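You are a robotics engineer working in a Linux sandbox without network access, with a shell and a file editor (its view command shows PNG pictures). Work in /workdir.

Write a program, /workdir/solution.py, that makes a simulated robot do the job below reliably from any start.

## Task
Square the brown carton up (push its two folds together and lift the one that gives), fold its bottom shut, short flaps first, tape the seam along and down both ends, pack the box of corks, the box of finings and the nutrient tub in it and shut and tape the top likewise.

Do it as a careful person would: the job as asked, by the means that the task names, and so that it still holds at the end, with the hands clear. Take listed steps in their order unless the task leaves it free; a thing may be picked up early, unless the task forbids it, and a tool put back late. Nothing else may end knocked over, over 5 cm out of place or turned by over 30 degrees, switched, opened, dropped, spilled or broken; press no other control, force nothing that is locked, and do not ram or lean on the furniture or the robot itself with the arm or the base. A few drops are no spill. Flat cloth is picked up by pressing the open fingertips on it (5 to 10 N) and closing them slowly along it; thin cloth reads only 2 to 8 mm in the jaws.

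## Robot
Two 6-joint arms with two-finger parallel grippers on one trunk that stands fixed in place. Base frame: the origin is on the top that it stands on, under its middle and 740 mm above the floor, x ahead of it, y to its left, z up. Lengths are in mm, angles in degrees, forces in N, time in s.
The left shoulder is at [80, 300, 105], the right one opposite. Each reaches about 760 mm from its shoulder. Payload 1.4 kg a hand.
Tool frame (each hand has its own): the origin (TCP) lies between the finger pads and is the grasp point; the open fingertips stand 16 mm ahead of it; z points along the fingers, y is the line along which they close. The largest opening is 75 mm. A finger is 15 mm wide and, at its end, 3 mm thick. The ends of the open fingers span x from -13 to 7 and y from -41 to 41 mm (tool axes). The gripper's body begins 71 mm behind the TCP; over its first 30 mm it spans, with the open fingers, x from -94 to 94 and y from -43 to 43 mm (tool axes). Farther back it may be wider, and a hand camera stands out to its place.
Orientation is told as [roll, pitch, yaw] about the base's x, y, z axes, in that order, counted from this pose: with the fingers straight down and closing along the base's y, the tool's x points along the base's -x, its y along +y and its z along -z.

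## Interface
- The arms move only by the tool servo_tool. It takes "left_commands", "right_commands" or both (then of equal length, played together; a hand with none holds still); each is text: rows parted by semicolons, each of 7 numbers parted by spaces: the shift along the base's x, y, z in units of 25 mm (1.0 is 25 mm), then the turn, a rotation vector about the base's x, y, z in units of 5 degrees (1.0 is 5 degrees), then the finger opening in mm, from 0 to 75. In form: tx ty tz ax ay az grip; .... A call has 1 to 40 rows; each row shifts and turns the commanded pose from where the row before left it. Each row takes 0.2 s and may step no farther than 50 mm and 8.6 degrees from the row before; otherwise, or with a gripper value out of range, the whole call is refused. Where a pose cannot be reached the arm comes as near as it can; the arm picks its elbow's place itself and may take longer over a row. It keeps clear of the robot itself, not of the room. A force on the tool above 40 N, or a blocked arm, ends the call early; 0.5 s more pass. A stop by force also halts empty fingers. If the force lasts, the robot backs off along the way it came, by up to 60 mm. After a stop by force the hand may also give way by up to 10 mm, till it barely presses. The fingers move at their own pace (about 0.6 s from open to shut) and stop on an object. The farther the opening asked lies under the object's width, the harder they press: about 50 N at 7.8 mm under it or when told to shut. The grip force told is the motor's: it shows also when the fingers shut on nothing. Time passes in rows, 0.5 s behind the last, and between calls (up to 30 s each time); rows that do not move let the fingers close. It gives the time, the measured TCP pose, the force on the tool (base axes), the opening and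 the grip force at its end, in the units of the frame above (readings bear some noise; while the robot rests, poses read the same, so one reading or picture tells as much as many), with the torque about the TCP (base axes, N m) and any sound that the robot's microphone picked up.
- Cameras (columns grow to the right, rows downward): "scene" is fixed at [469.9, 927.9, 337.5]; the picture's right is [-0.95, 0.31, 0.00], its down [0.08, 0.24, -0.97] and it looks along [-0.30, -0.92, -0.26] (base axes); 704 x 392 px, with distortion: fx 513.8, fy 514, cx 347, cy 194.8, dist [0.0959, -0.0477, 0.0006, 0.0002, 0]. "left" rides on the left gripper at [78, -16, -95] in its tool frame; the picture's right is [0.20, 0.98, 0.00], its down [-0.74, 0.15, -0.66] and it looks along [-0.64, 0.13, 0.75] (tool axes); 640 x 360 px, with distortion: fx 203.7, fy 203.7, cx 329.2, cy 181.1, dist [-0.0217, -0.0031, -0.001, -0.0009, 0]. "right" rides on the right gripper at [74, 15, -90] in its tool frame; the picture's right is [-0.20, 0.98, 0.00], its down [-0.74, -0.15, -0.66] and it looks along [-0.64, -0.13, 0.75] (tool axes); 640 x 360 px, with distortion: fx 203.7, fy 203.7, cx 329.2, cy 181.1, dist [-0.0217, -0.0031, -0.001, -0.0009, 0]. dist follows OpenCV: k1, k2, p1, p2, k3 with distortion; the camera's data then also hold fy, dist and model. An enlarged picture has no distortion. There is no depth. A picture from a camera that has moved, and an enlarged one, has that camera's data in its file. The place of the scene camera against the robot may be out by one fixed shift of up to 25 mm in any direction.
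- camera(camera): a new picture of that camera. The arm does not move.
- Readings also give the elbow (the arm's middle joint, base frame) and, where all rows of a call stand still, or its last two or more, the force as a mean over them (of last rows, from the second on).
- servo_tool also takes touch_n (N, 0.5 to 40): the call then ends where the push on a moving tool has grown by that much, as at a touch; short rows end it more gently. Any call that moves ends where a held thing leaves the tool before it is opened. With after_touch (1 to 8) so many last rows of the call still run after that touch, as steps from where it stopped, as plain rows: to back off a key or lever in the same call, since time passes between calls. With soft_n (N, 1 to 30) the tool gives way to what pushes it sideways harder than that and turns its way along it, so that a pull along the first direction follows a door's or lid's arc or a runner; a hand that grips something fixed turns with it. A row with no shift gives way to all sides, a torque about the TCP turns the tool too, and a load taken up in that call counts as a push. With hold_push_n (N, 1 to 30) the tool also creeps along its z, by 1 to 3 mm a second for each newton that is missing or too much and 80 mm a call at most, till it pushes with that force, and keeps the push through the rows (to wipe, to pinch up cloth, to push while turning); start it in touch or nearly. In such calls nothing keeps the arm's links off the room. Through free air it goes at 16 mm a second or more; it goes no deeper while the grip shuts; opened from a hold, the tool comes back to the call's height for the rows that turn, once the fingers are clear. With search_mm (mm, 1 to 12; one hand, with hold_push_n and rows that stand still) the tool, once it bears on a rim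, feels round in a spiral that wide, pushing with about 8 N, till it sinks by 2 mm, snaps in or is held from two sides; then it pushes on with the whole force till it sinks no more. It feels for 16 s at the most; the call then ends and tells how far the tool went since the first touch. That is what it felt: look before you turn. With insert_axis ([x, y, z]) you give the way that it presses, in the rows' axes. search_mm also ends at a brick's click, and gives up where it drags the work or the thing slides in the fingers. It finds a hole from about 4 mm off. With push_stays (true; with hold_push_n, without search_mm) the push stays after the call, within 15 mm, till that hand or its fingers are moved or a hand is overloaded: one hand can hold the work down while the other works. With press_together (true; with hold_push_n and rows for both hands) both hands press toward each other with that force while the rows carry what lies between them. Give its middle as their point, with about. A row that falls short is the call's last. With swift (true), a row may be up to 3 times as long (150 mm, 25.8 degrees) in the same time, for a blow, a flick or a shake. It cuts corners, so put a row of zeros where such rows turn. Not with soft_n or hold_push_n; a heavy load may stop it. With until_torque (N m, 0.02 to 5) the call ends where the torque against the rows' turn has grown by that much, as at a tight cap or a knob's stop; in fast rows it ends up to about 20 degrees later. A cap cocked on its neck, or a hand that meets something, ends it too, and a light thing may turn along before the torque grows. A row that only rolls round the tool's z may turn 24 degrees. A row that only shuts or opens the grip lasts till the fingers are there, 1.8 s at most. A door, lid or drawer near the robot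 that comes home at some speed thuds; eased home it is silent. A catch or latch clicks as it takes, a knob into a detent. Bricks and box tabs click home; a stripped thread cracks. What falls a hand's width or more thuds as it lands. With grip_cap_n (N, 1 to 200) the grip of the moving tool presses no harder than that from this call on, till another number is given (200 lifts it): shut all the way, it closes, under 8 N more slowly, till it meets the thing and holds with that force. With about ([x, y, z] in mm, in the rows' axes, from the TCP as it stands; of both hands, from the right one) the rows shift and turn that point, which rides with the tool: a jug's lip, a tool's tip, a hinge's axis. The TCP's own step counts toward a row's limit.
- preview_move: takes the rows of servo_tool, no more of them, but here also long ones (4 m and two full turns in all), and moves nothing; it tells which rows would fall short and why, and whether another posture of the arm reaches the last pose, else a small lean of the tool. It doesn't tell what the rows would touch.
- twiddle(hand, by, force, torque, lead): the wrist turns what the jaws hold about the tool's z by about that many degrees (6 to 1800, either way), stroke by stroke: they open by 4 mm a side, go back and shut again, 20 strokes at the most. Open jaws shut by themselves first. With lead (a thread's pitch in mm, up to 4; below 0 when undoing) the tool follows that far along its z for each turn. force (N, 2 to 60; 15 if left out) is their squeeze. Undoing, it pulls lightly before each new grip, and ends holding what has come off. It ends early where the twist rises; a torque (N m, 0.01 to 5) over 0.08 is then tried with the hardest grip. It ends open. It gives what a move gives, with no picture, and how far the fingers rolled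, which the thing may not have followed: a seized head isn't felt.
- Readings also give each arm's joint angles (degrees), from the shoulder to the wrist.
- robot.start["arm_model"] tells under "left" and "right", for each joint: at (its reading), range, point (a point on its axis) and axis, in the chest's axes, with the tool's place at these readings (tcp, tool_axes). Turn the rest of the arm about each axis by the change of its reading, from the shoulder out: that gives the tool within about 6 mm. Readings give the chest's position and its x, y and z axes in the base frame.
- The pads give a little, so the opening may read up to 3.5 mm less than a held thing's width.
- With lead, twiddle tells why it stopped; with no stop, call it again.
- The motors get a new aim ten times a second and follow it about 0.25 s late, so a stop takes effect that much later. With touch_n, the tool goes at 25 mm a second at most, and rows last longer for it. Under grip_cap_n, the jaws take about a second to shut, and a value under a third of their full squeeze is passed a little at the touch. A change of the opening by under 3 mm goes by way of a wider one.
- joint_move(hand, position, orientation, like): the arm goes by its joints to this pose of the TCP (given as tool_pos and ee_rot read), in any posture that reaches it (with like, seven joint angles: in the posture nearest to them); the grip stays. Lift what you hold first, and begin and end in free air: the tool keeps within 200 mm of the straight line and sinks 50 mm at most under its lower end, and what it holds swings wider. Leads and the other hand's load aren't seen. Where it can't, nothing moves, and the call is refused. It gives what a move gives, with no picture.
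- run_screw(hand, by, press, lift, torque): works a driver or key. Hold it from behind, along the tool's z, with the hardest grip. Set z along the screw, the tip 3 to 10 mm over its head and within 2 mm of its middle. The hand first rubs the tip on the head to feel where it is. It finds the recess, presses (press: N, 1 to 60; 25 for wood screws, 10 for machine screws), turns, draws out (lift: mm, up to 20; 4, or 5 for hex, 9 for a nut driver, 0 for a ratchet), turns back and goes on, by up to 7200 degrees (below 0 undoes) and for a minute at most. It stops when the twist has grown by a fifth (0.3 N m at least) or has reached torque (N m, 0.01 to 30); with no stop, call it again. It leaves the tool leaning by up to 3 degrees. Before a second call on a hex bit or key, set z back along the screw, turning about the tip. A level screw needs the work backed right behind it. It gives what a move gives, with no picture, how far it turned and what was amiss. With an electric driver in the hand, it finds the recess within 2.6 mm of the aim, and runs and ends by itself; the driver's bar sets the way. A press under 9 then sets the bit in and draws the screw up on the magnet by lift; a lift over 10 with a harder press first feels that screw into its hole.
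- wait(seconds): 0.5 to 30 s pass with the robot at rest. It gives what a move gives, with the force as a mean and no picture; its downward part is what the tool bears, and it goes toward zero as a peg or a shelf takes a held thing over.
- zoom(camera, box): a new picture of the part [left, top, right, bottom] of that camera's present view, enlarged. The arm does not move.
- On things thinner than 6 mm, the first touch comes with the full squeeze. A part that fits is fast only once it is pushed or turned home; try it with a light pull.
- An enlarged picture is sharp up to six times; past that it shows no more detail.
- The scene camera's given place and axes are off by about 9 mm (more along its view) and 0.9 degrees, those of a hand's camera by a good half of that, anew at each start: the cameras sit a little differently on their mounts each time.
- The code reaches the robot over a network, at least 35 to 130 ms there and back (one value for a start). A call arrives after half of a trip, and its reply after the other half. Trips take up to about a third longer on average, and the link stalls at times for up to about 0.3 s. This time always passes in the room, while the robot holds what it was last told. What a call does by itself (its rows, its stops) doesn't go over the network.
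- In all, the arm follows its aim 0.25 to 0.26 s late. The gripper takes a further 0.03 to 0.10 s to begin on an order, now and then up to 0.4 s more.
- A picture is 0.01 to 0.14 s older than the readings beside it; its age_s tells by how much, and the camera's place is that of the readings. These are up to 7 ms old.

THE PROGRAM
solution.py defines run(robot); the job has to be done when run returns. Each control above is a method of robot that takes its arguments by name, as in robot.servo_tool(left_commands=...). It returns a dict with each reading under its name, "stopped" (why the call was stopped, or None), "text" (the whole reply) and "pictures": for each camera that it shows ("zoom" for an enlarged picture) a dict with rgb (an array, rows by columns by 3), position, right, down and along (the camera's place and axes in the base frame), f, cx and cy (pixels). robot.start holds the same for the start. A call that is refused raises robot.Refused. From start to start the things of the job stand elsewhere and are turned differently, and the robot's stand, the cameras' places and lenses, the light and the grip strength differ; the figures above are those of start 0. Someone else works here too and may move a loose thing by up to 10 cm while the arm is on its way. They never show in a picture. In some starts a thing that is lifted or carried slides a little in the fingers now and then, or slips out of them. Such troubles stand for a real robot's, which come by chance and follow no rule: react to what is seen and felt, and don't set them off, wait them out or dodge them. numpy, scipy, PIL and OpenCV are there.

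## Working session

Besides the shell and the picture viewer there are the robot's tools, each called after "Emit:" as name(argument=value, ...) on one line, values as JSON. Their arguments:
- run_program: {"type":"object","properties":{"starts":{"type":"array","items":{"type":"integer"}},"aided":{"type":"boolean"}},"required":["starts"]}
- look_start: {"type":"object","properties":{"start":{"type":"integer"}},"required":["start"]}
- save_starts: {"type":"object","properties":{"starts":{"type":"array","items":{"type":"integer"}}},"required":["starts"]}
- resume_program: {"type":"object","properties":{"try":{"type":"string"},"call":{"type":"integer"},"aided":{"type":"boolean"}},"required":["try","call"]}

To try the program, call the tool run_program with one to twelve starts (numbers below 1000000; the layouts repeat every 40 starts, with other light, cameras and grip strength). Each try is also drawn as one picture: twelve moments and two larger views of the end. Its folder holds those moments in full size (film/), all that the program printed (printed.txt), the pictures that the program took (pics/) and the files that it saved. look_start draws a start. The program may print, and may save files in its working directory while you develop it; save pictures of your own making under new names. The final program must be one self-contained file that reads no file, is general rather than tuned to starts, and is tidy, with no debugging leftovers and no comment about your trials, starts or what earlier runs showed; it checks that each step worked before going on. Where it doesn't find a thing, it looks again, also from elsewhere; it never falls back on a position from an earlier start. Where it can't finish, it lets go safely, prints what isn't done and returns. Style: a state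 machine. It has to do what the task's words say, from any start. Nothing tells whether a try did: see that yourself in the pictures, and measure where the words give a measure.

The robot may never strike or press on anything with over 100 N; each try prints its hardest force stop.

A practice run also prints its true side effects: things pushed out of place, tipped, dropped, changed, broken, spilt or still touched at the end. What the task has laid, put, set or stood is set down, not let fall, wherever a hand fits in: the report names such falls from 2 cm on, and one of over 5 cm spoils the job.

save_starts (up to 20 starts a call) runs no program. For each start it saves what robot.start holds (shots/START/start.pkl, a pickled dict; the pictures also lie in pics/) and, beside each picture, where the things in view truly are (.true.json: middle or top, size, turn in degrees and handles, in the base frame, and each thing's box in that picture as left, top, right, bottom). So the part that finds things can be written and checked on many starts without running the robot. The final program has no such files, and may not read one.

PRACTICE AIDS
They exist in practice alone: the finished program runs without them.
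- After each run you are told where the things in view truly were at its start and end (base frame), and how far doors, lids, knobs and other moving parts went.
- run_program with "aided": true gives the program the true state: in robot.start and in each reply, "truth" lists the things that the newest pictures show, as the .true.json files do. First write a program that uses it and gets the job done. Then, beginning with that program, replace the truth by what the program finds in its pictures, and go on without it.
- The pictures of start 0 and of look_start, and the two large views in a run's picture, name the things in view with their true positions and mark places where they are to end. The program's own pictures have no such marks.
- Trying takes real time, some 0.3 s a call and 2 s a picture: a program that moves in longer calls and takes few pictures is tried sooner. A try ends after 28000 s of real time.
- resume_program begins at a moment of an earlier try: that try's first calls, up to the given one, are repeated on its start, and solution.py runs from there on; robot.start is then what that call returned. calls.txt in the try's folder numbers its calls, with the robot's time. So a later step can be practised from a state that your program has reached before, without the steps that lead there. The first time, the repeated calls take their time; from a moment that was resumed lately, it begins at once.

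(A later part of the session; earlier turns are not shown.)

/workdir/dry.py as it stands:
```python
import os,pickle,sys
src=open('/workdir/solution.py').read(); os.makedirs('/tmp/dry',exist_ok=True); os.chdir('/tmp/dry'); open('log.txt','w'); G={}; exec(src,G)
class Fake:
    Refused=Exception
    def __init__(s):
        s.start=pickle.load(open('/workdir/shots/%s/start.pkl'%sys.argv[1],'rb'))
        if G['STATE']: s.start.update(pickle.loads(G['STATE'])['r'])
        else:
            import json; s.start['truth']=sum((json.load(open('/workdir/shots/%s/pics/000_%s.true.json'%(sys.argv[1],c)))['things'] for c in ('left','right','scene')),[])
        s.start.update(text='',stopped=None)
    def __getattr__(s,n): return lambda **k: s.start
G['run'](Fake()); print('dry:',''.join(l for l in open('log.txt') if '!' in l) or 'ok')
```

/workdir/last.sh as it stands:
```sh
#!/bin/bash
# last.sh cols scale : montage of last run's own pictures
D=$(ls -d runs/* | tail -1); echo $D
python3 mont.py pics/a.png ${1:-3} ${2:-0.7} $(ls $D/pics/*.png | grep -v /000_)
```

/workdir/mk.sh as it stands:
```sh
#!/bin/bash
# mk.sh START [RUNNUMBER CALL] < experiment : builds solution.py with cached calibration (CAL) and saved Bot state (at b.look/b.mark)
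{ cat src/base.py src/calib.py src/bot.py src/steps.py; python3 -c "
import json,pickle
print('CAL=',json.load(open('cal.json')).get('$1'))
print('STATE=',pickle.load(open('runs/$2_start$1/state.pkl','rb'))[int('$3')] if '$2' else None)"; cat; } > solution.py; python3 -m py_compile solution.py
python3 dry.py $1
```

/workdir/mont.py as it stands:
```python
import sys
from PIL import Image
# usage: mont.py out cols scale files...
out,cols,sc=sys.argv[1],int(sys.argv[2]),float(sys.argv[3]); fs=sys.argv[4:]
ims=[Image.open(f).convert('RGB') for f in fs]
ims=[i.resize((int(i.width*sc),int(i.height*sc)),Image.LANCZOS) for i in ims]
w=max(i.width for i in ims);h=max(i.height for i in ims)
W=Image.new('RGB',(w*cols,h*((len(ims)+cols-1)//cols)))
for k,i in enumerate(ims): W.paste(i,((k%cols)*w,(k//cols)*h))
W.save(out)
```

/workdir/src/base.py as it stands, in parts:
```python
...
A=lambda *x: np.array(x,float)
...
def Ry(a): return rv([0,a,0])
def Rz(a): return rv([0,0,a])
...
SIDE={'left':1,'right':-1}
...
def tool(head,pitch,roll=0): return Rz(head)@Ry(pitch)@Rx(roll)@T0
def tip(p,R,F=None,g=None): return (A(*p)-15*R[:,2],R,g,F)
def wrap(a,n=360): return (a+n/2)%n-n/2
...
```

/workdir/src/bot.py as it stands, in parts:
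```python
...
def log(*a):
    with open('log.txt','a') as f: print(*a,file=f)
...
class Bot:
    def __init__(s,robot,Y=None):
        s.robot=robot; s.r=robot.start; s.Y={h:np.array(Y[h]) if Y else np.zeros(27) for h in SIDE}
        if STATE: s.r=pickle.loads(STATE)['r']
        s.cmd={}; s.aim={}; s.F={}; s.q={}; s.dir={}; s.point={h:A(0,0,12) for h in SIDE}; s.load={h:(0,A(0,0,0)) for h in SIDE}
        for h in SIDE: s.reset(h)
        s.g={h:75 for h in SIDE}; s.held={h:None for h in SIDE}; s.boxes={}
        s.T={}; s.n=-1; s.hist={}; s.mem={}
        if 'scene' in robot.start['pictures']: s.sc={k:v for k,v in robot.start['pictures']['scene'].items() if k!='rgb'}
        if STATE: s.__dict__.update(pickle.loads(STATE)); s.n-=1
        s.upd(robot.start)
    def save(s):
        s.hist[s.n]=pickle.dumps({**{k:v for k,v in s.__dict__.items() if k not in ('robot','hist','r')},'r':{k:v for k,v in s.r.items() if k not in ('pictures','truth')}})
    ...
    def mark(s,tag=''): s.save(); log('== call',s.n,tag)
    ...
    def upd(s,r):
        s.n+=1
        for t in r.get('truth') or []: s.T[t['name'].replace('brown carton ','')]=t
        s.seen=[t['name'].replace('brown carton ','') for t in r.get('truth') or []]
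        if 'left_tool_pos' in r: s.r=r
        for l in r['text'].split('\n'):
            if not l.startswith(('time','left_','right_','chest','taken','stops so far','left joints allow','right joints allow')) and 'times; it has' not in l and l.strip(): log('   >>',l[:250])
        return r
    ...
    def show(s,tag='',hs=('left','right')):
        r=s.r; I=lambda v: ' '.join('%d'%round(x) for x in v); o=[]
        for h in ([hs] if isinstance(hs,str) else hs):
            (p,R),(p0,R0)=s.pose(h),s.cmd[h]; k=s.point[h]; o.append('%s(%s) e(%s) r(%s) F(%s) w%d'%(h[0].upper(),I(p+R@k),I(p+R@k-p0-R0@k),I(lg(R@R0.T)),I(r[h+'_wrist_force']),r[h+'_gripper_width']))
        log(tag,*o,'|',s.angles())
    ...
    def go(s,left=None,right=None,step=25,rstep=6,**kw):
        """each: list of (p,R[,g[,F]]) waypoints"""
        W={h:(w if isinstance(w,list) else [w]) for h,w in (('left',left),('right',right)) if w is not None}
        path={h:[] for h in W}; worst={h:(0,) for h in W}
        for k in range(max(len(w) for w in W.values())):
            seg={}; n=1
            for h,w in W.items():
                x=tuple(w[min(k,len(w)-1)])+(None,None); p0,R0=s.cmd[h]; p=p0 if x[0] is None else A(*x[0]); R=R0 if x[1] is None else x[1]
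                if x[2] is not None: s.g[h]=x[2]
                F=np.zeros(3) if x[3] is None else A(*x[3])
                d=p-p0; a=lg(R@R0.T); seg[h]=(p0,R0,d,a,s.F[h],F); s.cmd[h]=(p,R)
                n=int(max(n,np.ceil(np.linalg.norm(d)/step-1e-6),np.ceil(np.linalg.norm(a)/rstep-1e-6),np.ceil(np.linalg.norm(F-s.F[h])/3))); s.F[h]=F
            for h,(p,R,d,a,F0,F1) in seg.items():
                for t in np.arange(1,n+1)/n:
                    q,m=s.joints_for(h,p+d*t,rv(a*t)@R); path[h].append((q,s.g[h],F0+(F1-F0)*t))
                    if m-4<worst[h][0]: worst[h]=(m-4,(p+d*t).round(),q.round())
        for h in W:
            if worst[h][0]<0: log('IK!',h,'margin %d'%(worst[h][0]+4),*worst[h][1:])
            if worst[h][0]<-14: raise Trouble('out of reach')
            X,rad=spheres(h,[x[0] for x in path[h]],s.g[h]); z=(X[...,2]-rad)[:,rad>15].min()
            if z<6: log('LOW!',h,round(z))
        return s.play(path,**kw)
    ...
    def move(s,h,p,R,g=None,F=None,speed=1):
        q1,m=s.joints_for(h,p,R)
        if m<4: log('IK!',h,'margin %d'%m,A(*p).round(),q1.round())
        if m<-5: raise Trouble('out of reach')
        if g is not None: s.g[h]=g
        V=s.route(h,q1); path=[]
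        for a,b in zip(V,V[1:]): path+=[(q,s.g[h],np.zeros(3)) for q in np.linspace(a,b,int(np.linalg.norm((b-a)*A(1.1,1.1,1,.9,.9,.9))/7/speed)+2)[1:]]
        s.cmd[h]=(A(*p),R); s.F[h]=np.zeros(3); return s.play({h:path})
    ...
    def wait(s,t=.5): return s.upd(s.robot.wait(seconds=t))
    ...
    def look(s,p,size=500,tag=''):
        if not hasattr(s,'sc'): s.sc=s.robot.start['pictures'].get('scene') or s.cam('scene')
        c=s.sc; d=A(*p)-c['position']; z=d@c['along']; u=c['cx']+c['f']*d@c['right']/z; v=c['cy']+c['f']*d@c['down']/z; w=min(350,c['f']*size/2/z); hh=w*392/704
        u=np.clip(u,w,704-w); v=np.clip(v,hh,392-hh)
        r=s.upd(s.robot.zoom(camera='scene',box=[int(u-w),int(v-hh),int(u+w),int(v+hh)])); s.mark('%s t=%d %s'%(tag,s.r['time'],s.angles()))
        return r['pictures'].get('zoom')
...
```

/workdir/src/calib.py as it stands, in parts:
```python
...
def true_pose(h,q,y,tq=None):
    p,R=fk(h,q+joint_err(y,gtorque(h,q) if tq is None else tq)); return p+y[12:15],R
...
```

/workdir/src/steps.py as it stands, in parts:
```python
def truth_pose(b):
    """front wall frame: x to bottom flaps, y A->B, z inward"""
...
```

```bash
cd /workdir && D=$(./last.sh 3 0.7); cut -c1-200 $D/log.txt
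```

```text
press L(357 195 29) e(-3 3 3) r(1 1 0) F(1 -2 12) w0 R(348 -100 23) e(-6 0 0) r(-2 1 -2) F(0 0 11) w0 | I(393 -26 90) y95 lw=2
dragged L(316 185 30) e(10 -1 4) r(0 -2 0) F(6 1 8) w0 R(346 -109 23) e(-7 -6 0) r(-3 1 -2) F(3 4 9) w0 | I(383 -28 90) y100 lw=2
== call 32  t=67 I(383 -28 91) y101 lw=2
down L(284 242 20) e(-4 1 3) r(0 1 0) F(-2 -1 8) w59 R(360 -157 14) e(-2 5 1) r(-1 3 -1) F(0 0 3) w0 | I(383 -28 91) y101 lw=2
lifted L(298 188 123) e(1 -2 12) r(-1 -1 0) F(-3 9 4) w59 R(356 -142 14) e(-5 10 1) r(0 2 0) F(2 -6 2) w0 | I(380 -23 91) y101 lw=44
over L(335 -12 129) e(1 2 15) r(-1 -1 0) F(-4 10 5) w59 R(358 -146 14) e(-2 7 1) r(0 2 -1) F(3 -5 2) w0 | I(379 -15 96) y101 lw=135
== call 48  t=91 C(336 -27 19) y101 t3 I(379 -15 96) y101 lw=135
free L(308 137 143) e(1 0 -1) r(0 0 1) F(3 -1 2) w59 R(367 -184 25) e(0 2 -3) r(-1 1 -1) F(-3 1 1) w0 | C(336 -28 14) y101 t0 I(379 -19 91) y101 lw=87
== call 53  t=104 C(378 -119 14) y107 t0 I(421 -106 91) y107 lw=87
IK! left margin 2 [525. -47. 167.] [-20.  75. -61. -11. -86. -89.]
IK! left margin 3 [513. -50. 167.] [-21.  70. -49. -17. -85. -89.]
grip L(469 -72 182) e(-5 1 15) r(0 -1 0) F(-5 2 0) w2 | C(387 -121 20) y108 t1 I(427 -108 97) y108 lw=87
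== call 58  t=115 C(389 -122 22) y108 t2 I(429 -109 100) y108 lw=87
mid L(386 -65 299) e(-3 -2 2) r(-1 0 -1) F(1 1 -3) w2 | C(438 -28 132) y149 t50 I(422 -54 216) y149 lw=87
== call 60  t=119 C(440 -24 134) y150 t51 I(424 -51 217) y150 lw=87
up L(317 -56 249) e(0 -9 -3) r(-1 1 -1) F(-1 5 -4) w2 | bb=-1 C(327 97 149) y-175 t87 lw=87
== call 62  t=122 bb=-1 C(326 101 150) y-175 t87 lw=87
set L(314 -50 237) e(-2 -2 -5) r(0 1 0) F(3 -5 2) w2 | bb=-1 C(323 105 140) y-174 t88 lw=87
IK! left margin -12 [307. -48. 299.] [-68.  36. -66. 100.  54. -60.]
TROUBLE! out of reach
 L(315 -49 242) e(-1 -1 -50) r(-1 0 0) F(1 -3 1) w49 R(401 -329 118) e(-2 -1 -1) r(-1 0 -2) F(1 0 1) w0 | C(323 101 139) y-174 t90 lw=87
== call 65  t=124 C(323 101 139) y-174 t90 lw=87
```

View /workdir/pics/a.png

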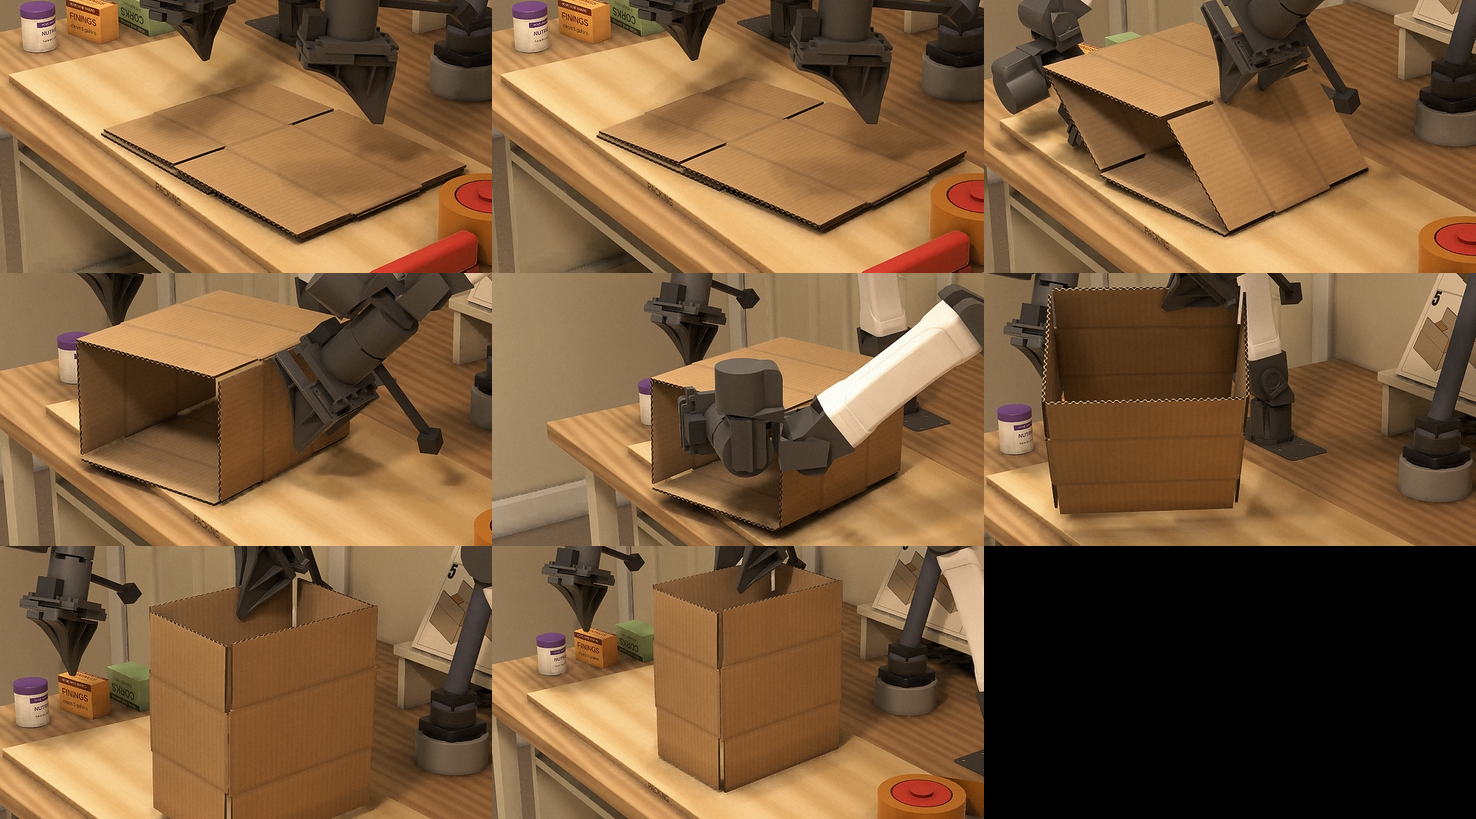

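```bash
cd /workdir
cat >> src/steps.py <<'E'
def standing(b):
    p,R,a,c=truth_pose(b); psi=wrap(np.degrees(np.arctan2(R[1,1],R[0,1])),180); b.boxes['carton']=(c,A(114,79,128),psi); return c+A(0,0,50.5),psi
E
./mk.sh 11 023 65 <<'E'
def main(b):
    C,psi=standing(b); Q=Rz(psi); W=lambda *v: C+Q@A(*v); log(C,psi)
    b.go(left=(b.cmd['left'][0]+A(-25,0,45),Q@Ry(-15)@Q.T@b.cmd['left'][1])); b.move('left',A(330,280,200),tool(-30,50),0)
    R=lambda pt: tool(psi+15,pt)
    b.move('right',*tip(W(-145,0,80),R(40))[:2],0)
    for x,z,pt in ((-118,64,40),(-100,52,45),(-80,30,55),(-70,0,65),(-70,-25,70),(-70,-45,72),(-75,-58,72)):
        b.go(right=tip(W(x,0,z),R(pt)),step=8,hold=1); b.show('near','right')
    b.look(C,500); b.wait(3)
    b.go(right=[tip(W(-75,0,0),R(65)),tip(W(-100,0,60),R(45)),tip(W(-150,0,90),R(40))],step=15); b.look(C,500); b.wait(10); b.show('later','right'); b.mark()
E
```

```text
<string>:294: RuntimeWarning: Mean of empty slice.
numpy/_core/_methods.py:144: RuntimeWarning: invalid value encountered in scalar divide
  ret = ret.dtype.type(ret / rcount)
Traceback (most recent call last):
  File "/workdir/dry.py", line 12, in <module>
    G['run'](Fake()); print('dry:',''.join(l for l in open('log.txt') if '!' in l) or 'ok')
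    ~~~~~~~~^^^^^^^^
  File "<string>", line 282, in run
  File "<string>", line 345, in main
  File "<string>", line 341, in standing
  File "<string>", line 294, in truth_pose
  File "scipy/spatial/transform/_rotation.pyx", line 3510, in scipy.spatial.transform._rotation.Rotation.align_vectors
ValueError: Expected input `a` to have shape (3,) or (N, 3), got (0,)
```

```bash
cd /workdir && sed -i "s/if G\['STATE'\]: s.start.update(pickle.loads(G\['STATE'\])\['r'\])/if G['STATE']: S=pickle.loads(G['STATE']); s.start.update(S['r'],truth=[S['T'][n] for n in S['seen']])/" dry.py && python3 dry.py 11
```

```text
dry: IK! left margin -11 [298. -48. 314.] [-71.  34. -64.  99.  60. -61.]
TROUBLE! out of reach
```

Emit:
resume_program(try="023_start11", call=65, aided=true)

```text
start 11: the program ran to its end; ended at 125 s after 1 calls; force stops 0; side effects: none; picture: runs/024_start11/film.png
truly, at the start (base frame, mm): brown carton middle [348.0, -25.0, 14.0], turned 89.0 degrees; box of corks middle [232.0, -215.0, 37.0], turned -86.0 degrees; brown carton inside top [392.0, -26.0, 91.0], turned 89.0 degrees; box of finings middle [322.0, -229.0, 40.0], turned 103.0 degrees; nutrient tub middle [421.0, -181.0, 44.0], turned -148.0 degrees; red tape gun middle [329.0, 363.0, 41.0], turned -176.0 degrees; brown carton right bottom flap middle [435.0, 159.0, 16.0], turned to -0.0 degrees (shut 90.0, open 0.0); brown carton right wall middle [350.0, 160.0, 16.0], turned to 2.0 degrees (shut 90.0, open 0.0); brown carton back wall middle [350.0, 125.0, 23.0], turned to 178.0 degrees (shut 90.0, open 0.0); brown carton back bottom flap middle [438.0, 124.0, 23.0], turned to 0.0 degrees (shut 90.0, open 0.0); brown carton back top flap middle [261.0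, 126.0, 23.0], turned to 0.0 degrees (shut 90.0, open 0.0); brown carton left bottom flap middle [432.0, -61.0, 20.0], turned to 0.0 degrees (shut 90.0, open 0.0); brown carton left wall middle [347.0, -60.0, 20.0], turned to 2.0 degrees (shut 90.0, open 0.0); packing board middle [329.0, 50.0, 6.0], turned 89.0 degrees; brown carton left top flap middle [262.0, -59.0, 20.0], turned to 0.0 degrees (shut 90.0, open 0.0); brown carton front bottom flap middle [436.0, -26.0, 14.0], turned to 0.0 degrees (shut 90.0, open 0.0)
truly, at the end (base frame, mm): brown carton middle [323.0, 101.0, 139.0], turned -174.0 degrees; box of corks middle [222.0, -473.0, 25.0], turned -88.0 degrees; brown carton inside top [330.0, 24.0, 183.0], turned -174.0 degrees; box of finings middle [308.0, -479.0, 28.0], turned 104.0 degrees; nutrient tub middle [394.0, -480.0, 32.0], turned -148.0 degrees; brown carton back bottom flap middle [331.0, -53.0, 227.0], turned to -0.8 degrees (shut 90.0, open 0.0); brown carton right bottom flap middle [216.0, 13.0, 223.0], turned to -0.0 degrees (shut 90.0, open 0.0); brown carton back wall middle [331.0, -53.0, 138.0], turned to 92.7 degrees (shut 90.0, open 0.0); brown carton front bottom flap middle [323.0, 100.0, 227.0], turned to 0.3 degrees (shut 90.0, open 0.0); brown carton left bottom flap middle [437.0, 35.0, 223.0], turned to 1.3 degrees (shut 90.0, open 0.0); brown carton left wall middle [438.0, 35.0, 138.0], turned to 87.3 degrees (shut 90.0, open 0.0); brown carton back top flap middle [331.0, -53.0, 50.0], turned to 0.1 degrees (shut 90.0, open 0.0); brown carton front top flap middle [323.0, 100.0, 50.0], turned to 0.2 degrees (shut 90.0, open 0.0); brown carton left top flap middle [438.0, 35.0, 54.0], turned to 0.0 degrees (shut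 90.0, open 0.0); packing board middle [329.0, 50.0, 6.0], turned 89.0 degrees
truly, parts that move: brown carton right bottom flap turns from 90 (shut) to 0 (open) degrees: -0 at the start, -0 to -0 on the way, -0 at the end; brown carton right wall turns from 90 (shut) to 0 (open) degrees: 2 at the start, 2 to 135 on the way, 87.3 at the end; brown carton back wall turns from 90 (shut) to 0 (open) degrees: 178 at the start, 45 to 178 on the way, 92.7 at the end; brown carton back bottom flap turns from 90 (shut) to 0 (open) degrees: 0 at the start, -1.7 to 1.5 on the way, -0.8 at the end; brown carton back top flap turns from 90 (shut) to 0 (open) degrees: 0 at the start, 0 to 0.1 on the way, 0.1 at the end; brown carton left bottom flap turns from 90 (shut) to 0 (open) degrees: 0 at the start, 0 to 1.4 on the way, 1.3 at the end; brown carton left wall turns from 90 (shut) to 0 (open) degrees: 2 at the start, 2 to 135 on the way, 87.3 at the end; brown carton left top flap turns from 90 (shut) to 0 (open) degrees: 0 at the start, 0 to 0 on the way, 0 at the end
```

```bash
cd /workdir && D=$(./last.sh 3 0.7); cut -c1-200 $D/log.txt
```

```text
[327.   23.9 188.9] 5.731747499245358
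IK! left margin -11 [298. -48. 314.] [-71.  34. -64.  99.  60. -61.]
TROUBLE! out of reach
 L(315 -49 242) e(22 -1 -98) r(-3 15 0) F(0 -2 2) w49 R(401 -329 118) e(-2 -1 -1) r(-1 0 -2) F(2 0 0) w0 | C(323 101 139) y-174 t90 I(330 24 183) y-174 lw=87
== call 66  t=124 C(323 101 139) y-174 t90 I(330 24 183) y-174 lw=87
```

View /workdir/pics/a.png

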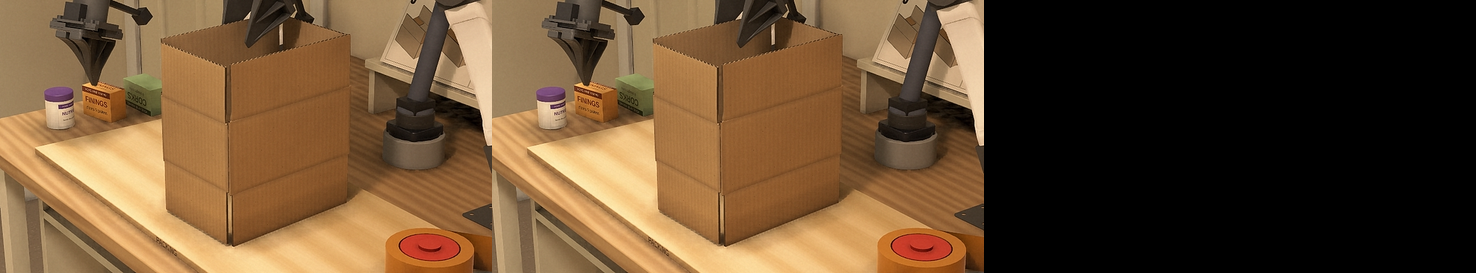

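```bash
cd /workdir && python3 - <<'E'
s=open('src/bot.py').read()
s=s.replace("        s.upd(robot.start)\n","        s.upd(robot.start); s.sync()\n    def sync(s):\n        for h in SIDE: s.cmd[h]=true_pose(h,s.q[h],s.Y[h])\n")
s=s.replace("if worst[h][0]<-14: raise","if worst[h][0]<-14: s.sync(); raise")
open('src/bot.py','w').write(s)
E
./mk.sh 11 023 65 <<'E'
def main(b):
    C,psi=standing(b); Q=Rz(psi); W=lambda *v: C+Q@A(*v); log(C,psi)
    b.go(left=(b.cmd['left'][0]+A(-25,0,45),Q@Ry(-15)@Q.T@b.cmd['left'][1])); b.move('left',A(330,280,200),tool(-30,50),0)
    R=lambda pt: tool(psi+15,pt)
    b.move('right',*tip(W(-145,0,80),R(40))[:2],0); b.mark()
    for x,z,pt in ((-118,64,40),(-100,52,45),(-80,30,55),(-70,0,65),(-70,-25,70),(-70,-45,72),(-75,-58,72)):
        b.go(right=tip(W(x,0,z),R(pt)),step=8,hold=1); b.show('near','right')
    b.look(C,500); b.wait(3)
    b.go(right=[tip(W(-75,0,0),R(65)),tip(W(-100,0,60),R(45)),tip(W(-150,0,90),R(40))],step=15); b.look(C,500); b.wait(10); b.show('later','right'); b.mark()
E
```

```text
dry: ok
```

Emit:
resume_program(try="023_start11", call=65, aided=true)

```text
start 11: the program ran to its end; ended at 166 s after 15 calls; force stops 0; side effects: none; picture: runs/025_start11/film.png
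truly, at the start (base frame, mm): brown carton middle [348.0, -25.0, 14.0], turned 89.0 degrees; box of corks middle [232.0, -215.0, 37.0], turned -86.0 degrees; brown carton inside top [392.0, -26.0, 91.0], turned 89.0 degrees; box of finings middle [322.0, -229.0, 40.0], turned 103.0 degrees; nutrient tub middle [421.0, -181.0, 44.0], turned -148.0 degrees; red tape gun middle [329.0, 363.0, 41.0], turned -176.0 degrees; brown carton right bottom flap middle [435.0, 159.0, 16.0], turned to -0.0 degrees (shut 90.0, open 0.0); brown carton right wall middle [350.0, 160.0, 16.0], turned to 2.0 degrees (shut 90.0, open 0.0); brown carton back wall middle [350.0, 125.0, 23.0], turned to 178.0 degrees (shut 90.0, open 0.0); brown carton back bottom flap middle [438.0, 124.0, 23.0], turned to 0.0 degrees (shut 90.0, open 0.0); brown carton back top flap middle [261.0, 126.0, 23.0], turned to 0.0 degrees (shut 90.0, open 0.0); brown carton left bottom flap middle [432.0, -61.0, 20.0], turned to 0.0 degrees (shut 90.0, open 0.0); brown carton left wall middle [347.0, -60.0, 20.0], turned to 2.0 degrees (shut 90.0, open 0.0); packing board middle [329.0, 50.0, 6.0], turned 89.0 degrees; brown carton left top flap middle [262.0, -59.0, 20.0], turned to 0.0 degrees (shut 90.0, open 0.0); brown carton front bottom flap middle [436.0, -26.0, 14.0], turned to 0.0 degrees (shut 90.0, open 0.0)
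truly, at the end (base frame, mm): brown carton middle [432.0, 106.0, 139.0], turned -175.0 degrees; brown carton inside top [438.0, 30.0, 183.0], turned -175.0 degrees; box of finings middle [308.0, -479.0, 28.0], turned 104.0 degrees; nutrient tub middle [394.0, -480.0, 32.0], turned -148.0 degrees; red tape gun middle [331.0, 359.0, 41.0], turned -174.0 degrees; brown carton right bottom flap middle [322.0, 20.0, 223.0], turned to 8.8 degrees (shut 90.0, open 0.0); brown carton front bottom flap middle [432.0, 106.0, 227.0], turned to 0.3 degrees (shut 90.0, open 0.0); brown carton right wall middle [316.0, 20.0, 139.0], turned to 81.6 degrees (shut 90.0, open 0.0); brown carton front top flap middle [432.0, 106.0, 50.0], turned to 0.5 degrees (shut 90.0, open 0.0); brown carton right top flap middle [316.0, 21.0, 54.0], turned to -0.0 degrees (shut 90.0, open 0.0); brown carton back bottom flap middle [423.0, -48.0, 227.0], turned to -0.9 degrees (shut 90.0, open 0.0); packing board middle [329.0, 50.0, 6.0], turned 89.0 degrees; brown carton back wall middle [423.0, -47.0, 138.0], turned to 98.4 degrees (shut 90.0, open 0.0); brown carton left bottom flap middle [538.0, 38.0, 223.0], turned to 1.2 degrees (shut 90.0, open 0.0); brown carton left wall middle [539.0, 38.0, 139.0], turned to 81.6 degrees (shut 90.0, open 0.0); carton leaflet middle [-182.0, 25.0, 233.0], turned 90.0 degrees
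truly, parts that move: brown carton right bottom flap turns from 90 (shut) to 0 (open) degrees: -0 at the start, -0 to 25.8 on the way, 8.8 at the end; brown carton right wall turns from 90 (shut) to 0 (open) degrees: 2 at the start, 2 to 87.3 on the way, 81.6 at the end; brown carton back wall turns from 90 (shut) to 0 (open) degrees: 178 at the start, 92.7 to 178 on the way, 98.4 at the end; brown carton back bottom flap turns from 90 (shut) to 0 (open) degrees: 0 at the start, -0.9 to 0 on the way, -0.9 at the end; brown carton back top flap turns from 90 (shut) to 0 (open) degrees: 0 at the start, -0.1 to 0.1 on the way, -0.1 at the end; brown carton left bottom flap turns from 90 (shut) to 0 (open) degrees: 0 at the start, 0 to 1.3 on the way, 1.2 at the end; brown carton left wall turns from 90 (shut) to 0 (open) degrees: 2 at the start, 2 to 87.3 on the way, 81.6 at the end; brown carton left top flap turns from 90 (shut) to 0 (open) degrees: 0 at the start, 0 to 0 on the way, 0 at the end
```

```bash
cd /workdir && D=$(./last.sh 3 0.7); cut -c1-200 $D/log.txt
```

```text
[327.   23.9 188.9] 5.73682385442612
== call 68 
near R(205 15 251) e(-2 3 -3) r(0 1 -2) F(-1 2 2) w0 | C(323 101 139) y-174 t90 lw=87
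near R(224 18 242) e(-2 5 -1) r(1 1 -2) F(-1 -3 -4) w0 | C(333 102 139) y-175 t90 lw=85 rb=1
near R(244 17 219) e(-2 2 -2) r(0 1 -2) F(-2 -4 -3) w0 | C(361 103 139) y-175 t90 I(368 27 183) y-175 lw=84 rb=2
near R(257 19 203) e(0 3 11) r(1 -1 -2) F(-3 -5 2) w0 | C(375 104 138) y-175 t90 I(383 28 183) y-175 lw=84 rb=10
near R(259 22 175) e(3 6 8) r(1 -2 -2) F(-2 -2 5) w0 | C(405 107 138) y-174 t90 I(412 31 183) y-174 lw=83 rb=11
near R(267 26 160) e(10 9 13) r(2 -4 -2) F(-1 1 8) w0 | C(405 107 138) y-174 t90 I(412 31 183) y-174 lw=83 rb=25
near R(249 19 138) e(-2 3 4) r(0 0 -2) F(1 1 2) w0 | C(432 106 139) y-175 t90 I(438 30 183) y-175 lw=81 rb=8
== call 76  t=148 C(432 106 139) y-175 t90 I(438 30 183) y-175 lw=81 rb=8
== call 79  t=155 C(432 106 139) y-175 t90 I(438 30 183) y-175 lw=81 rb=8
later R(173 12 279) e(-3 4 -2) r(1 1 -2) F(0 -2 -3) w0 | C(432 106 139) y-175 t90 I(438 30 183) y-175 lw=81 rb=8
== call 80 
```

View /workdir/pics/a.png

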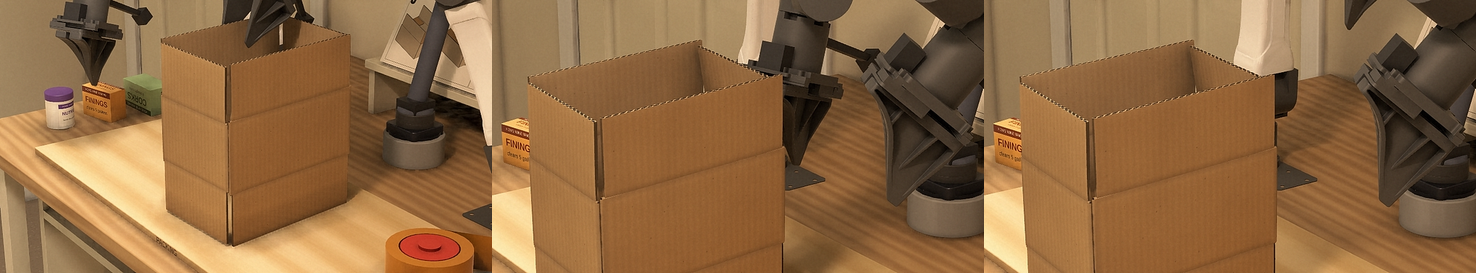

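```bash
cd /workdir && ls && cat mk.sh last.sh && wc -l src/*.py
```

```text
__pycache__
cal.json
cal1.py
cal2.py
cal3.py
dry.py
kin.py
last.sh
lib.py
m11.pkl
m2.pkl
m3.pkl
mk.sh
mont.py
ortho.py
pics
runs
shots
solution.py
src
start0
t.py
tips.py
tr.py
x11.pkl
x2.pkl
x3.pkl
#!/bin/bash
# mk.sh START [RUNNUMBER CALL] < experiment : builds solution.py with cached calibration (CAL) and saved Bot state (at b.look/b.mark)
{ cat src/base.py src/calib.py src/bot.py src/steps.py; python3 -c "
import json,pickle
print('CAL=',json.load(open('cal.json')).get('$1'))
print('STATE=',pickle.load(open('runs/$2_start$1/state.pkl','rb'))[int('$3')] if '$2' else None)"; cat; } > solution.py; python3 -m py_compile solution.py
python3 dry.py $1
#!/bin/bash
# last.sh cols scale : montage of last run's own pictures
D=$(ls -d runs/* | tail -1); echo $D
python3 mont.py pics/a.png ${1:-3} ${2:-0.7} $(ls $D/pics/*.png | grep -v /000_)
   52 src/base.py
   16 src/base0.py
  150 src/bot.py
   83 src/calib.py
   58 src/steps.py
  359 total
```

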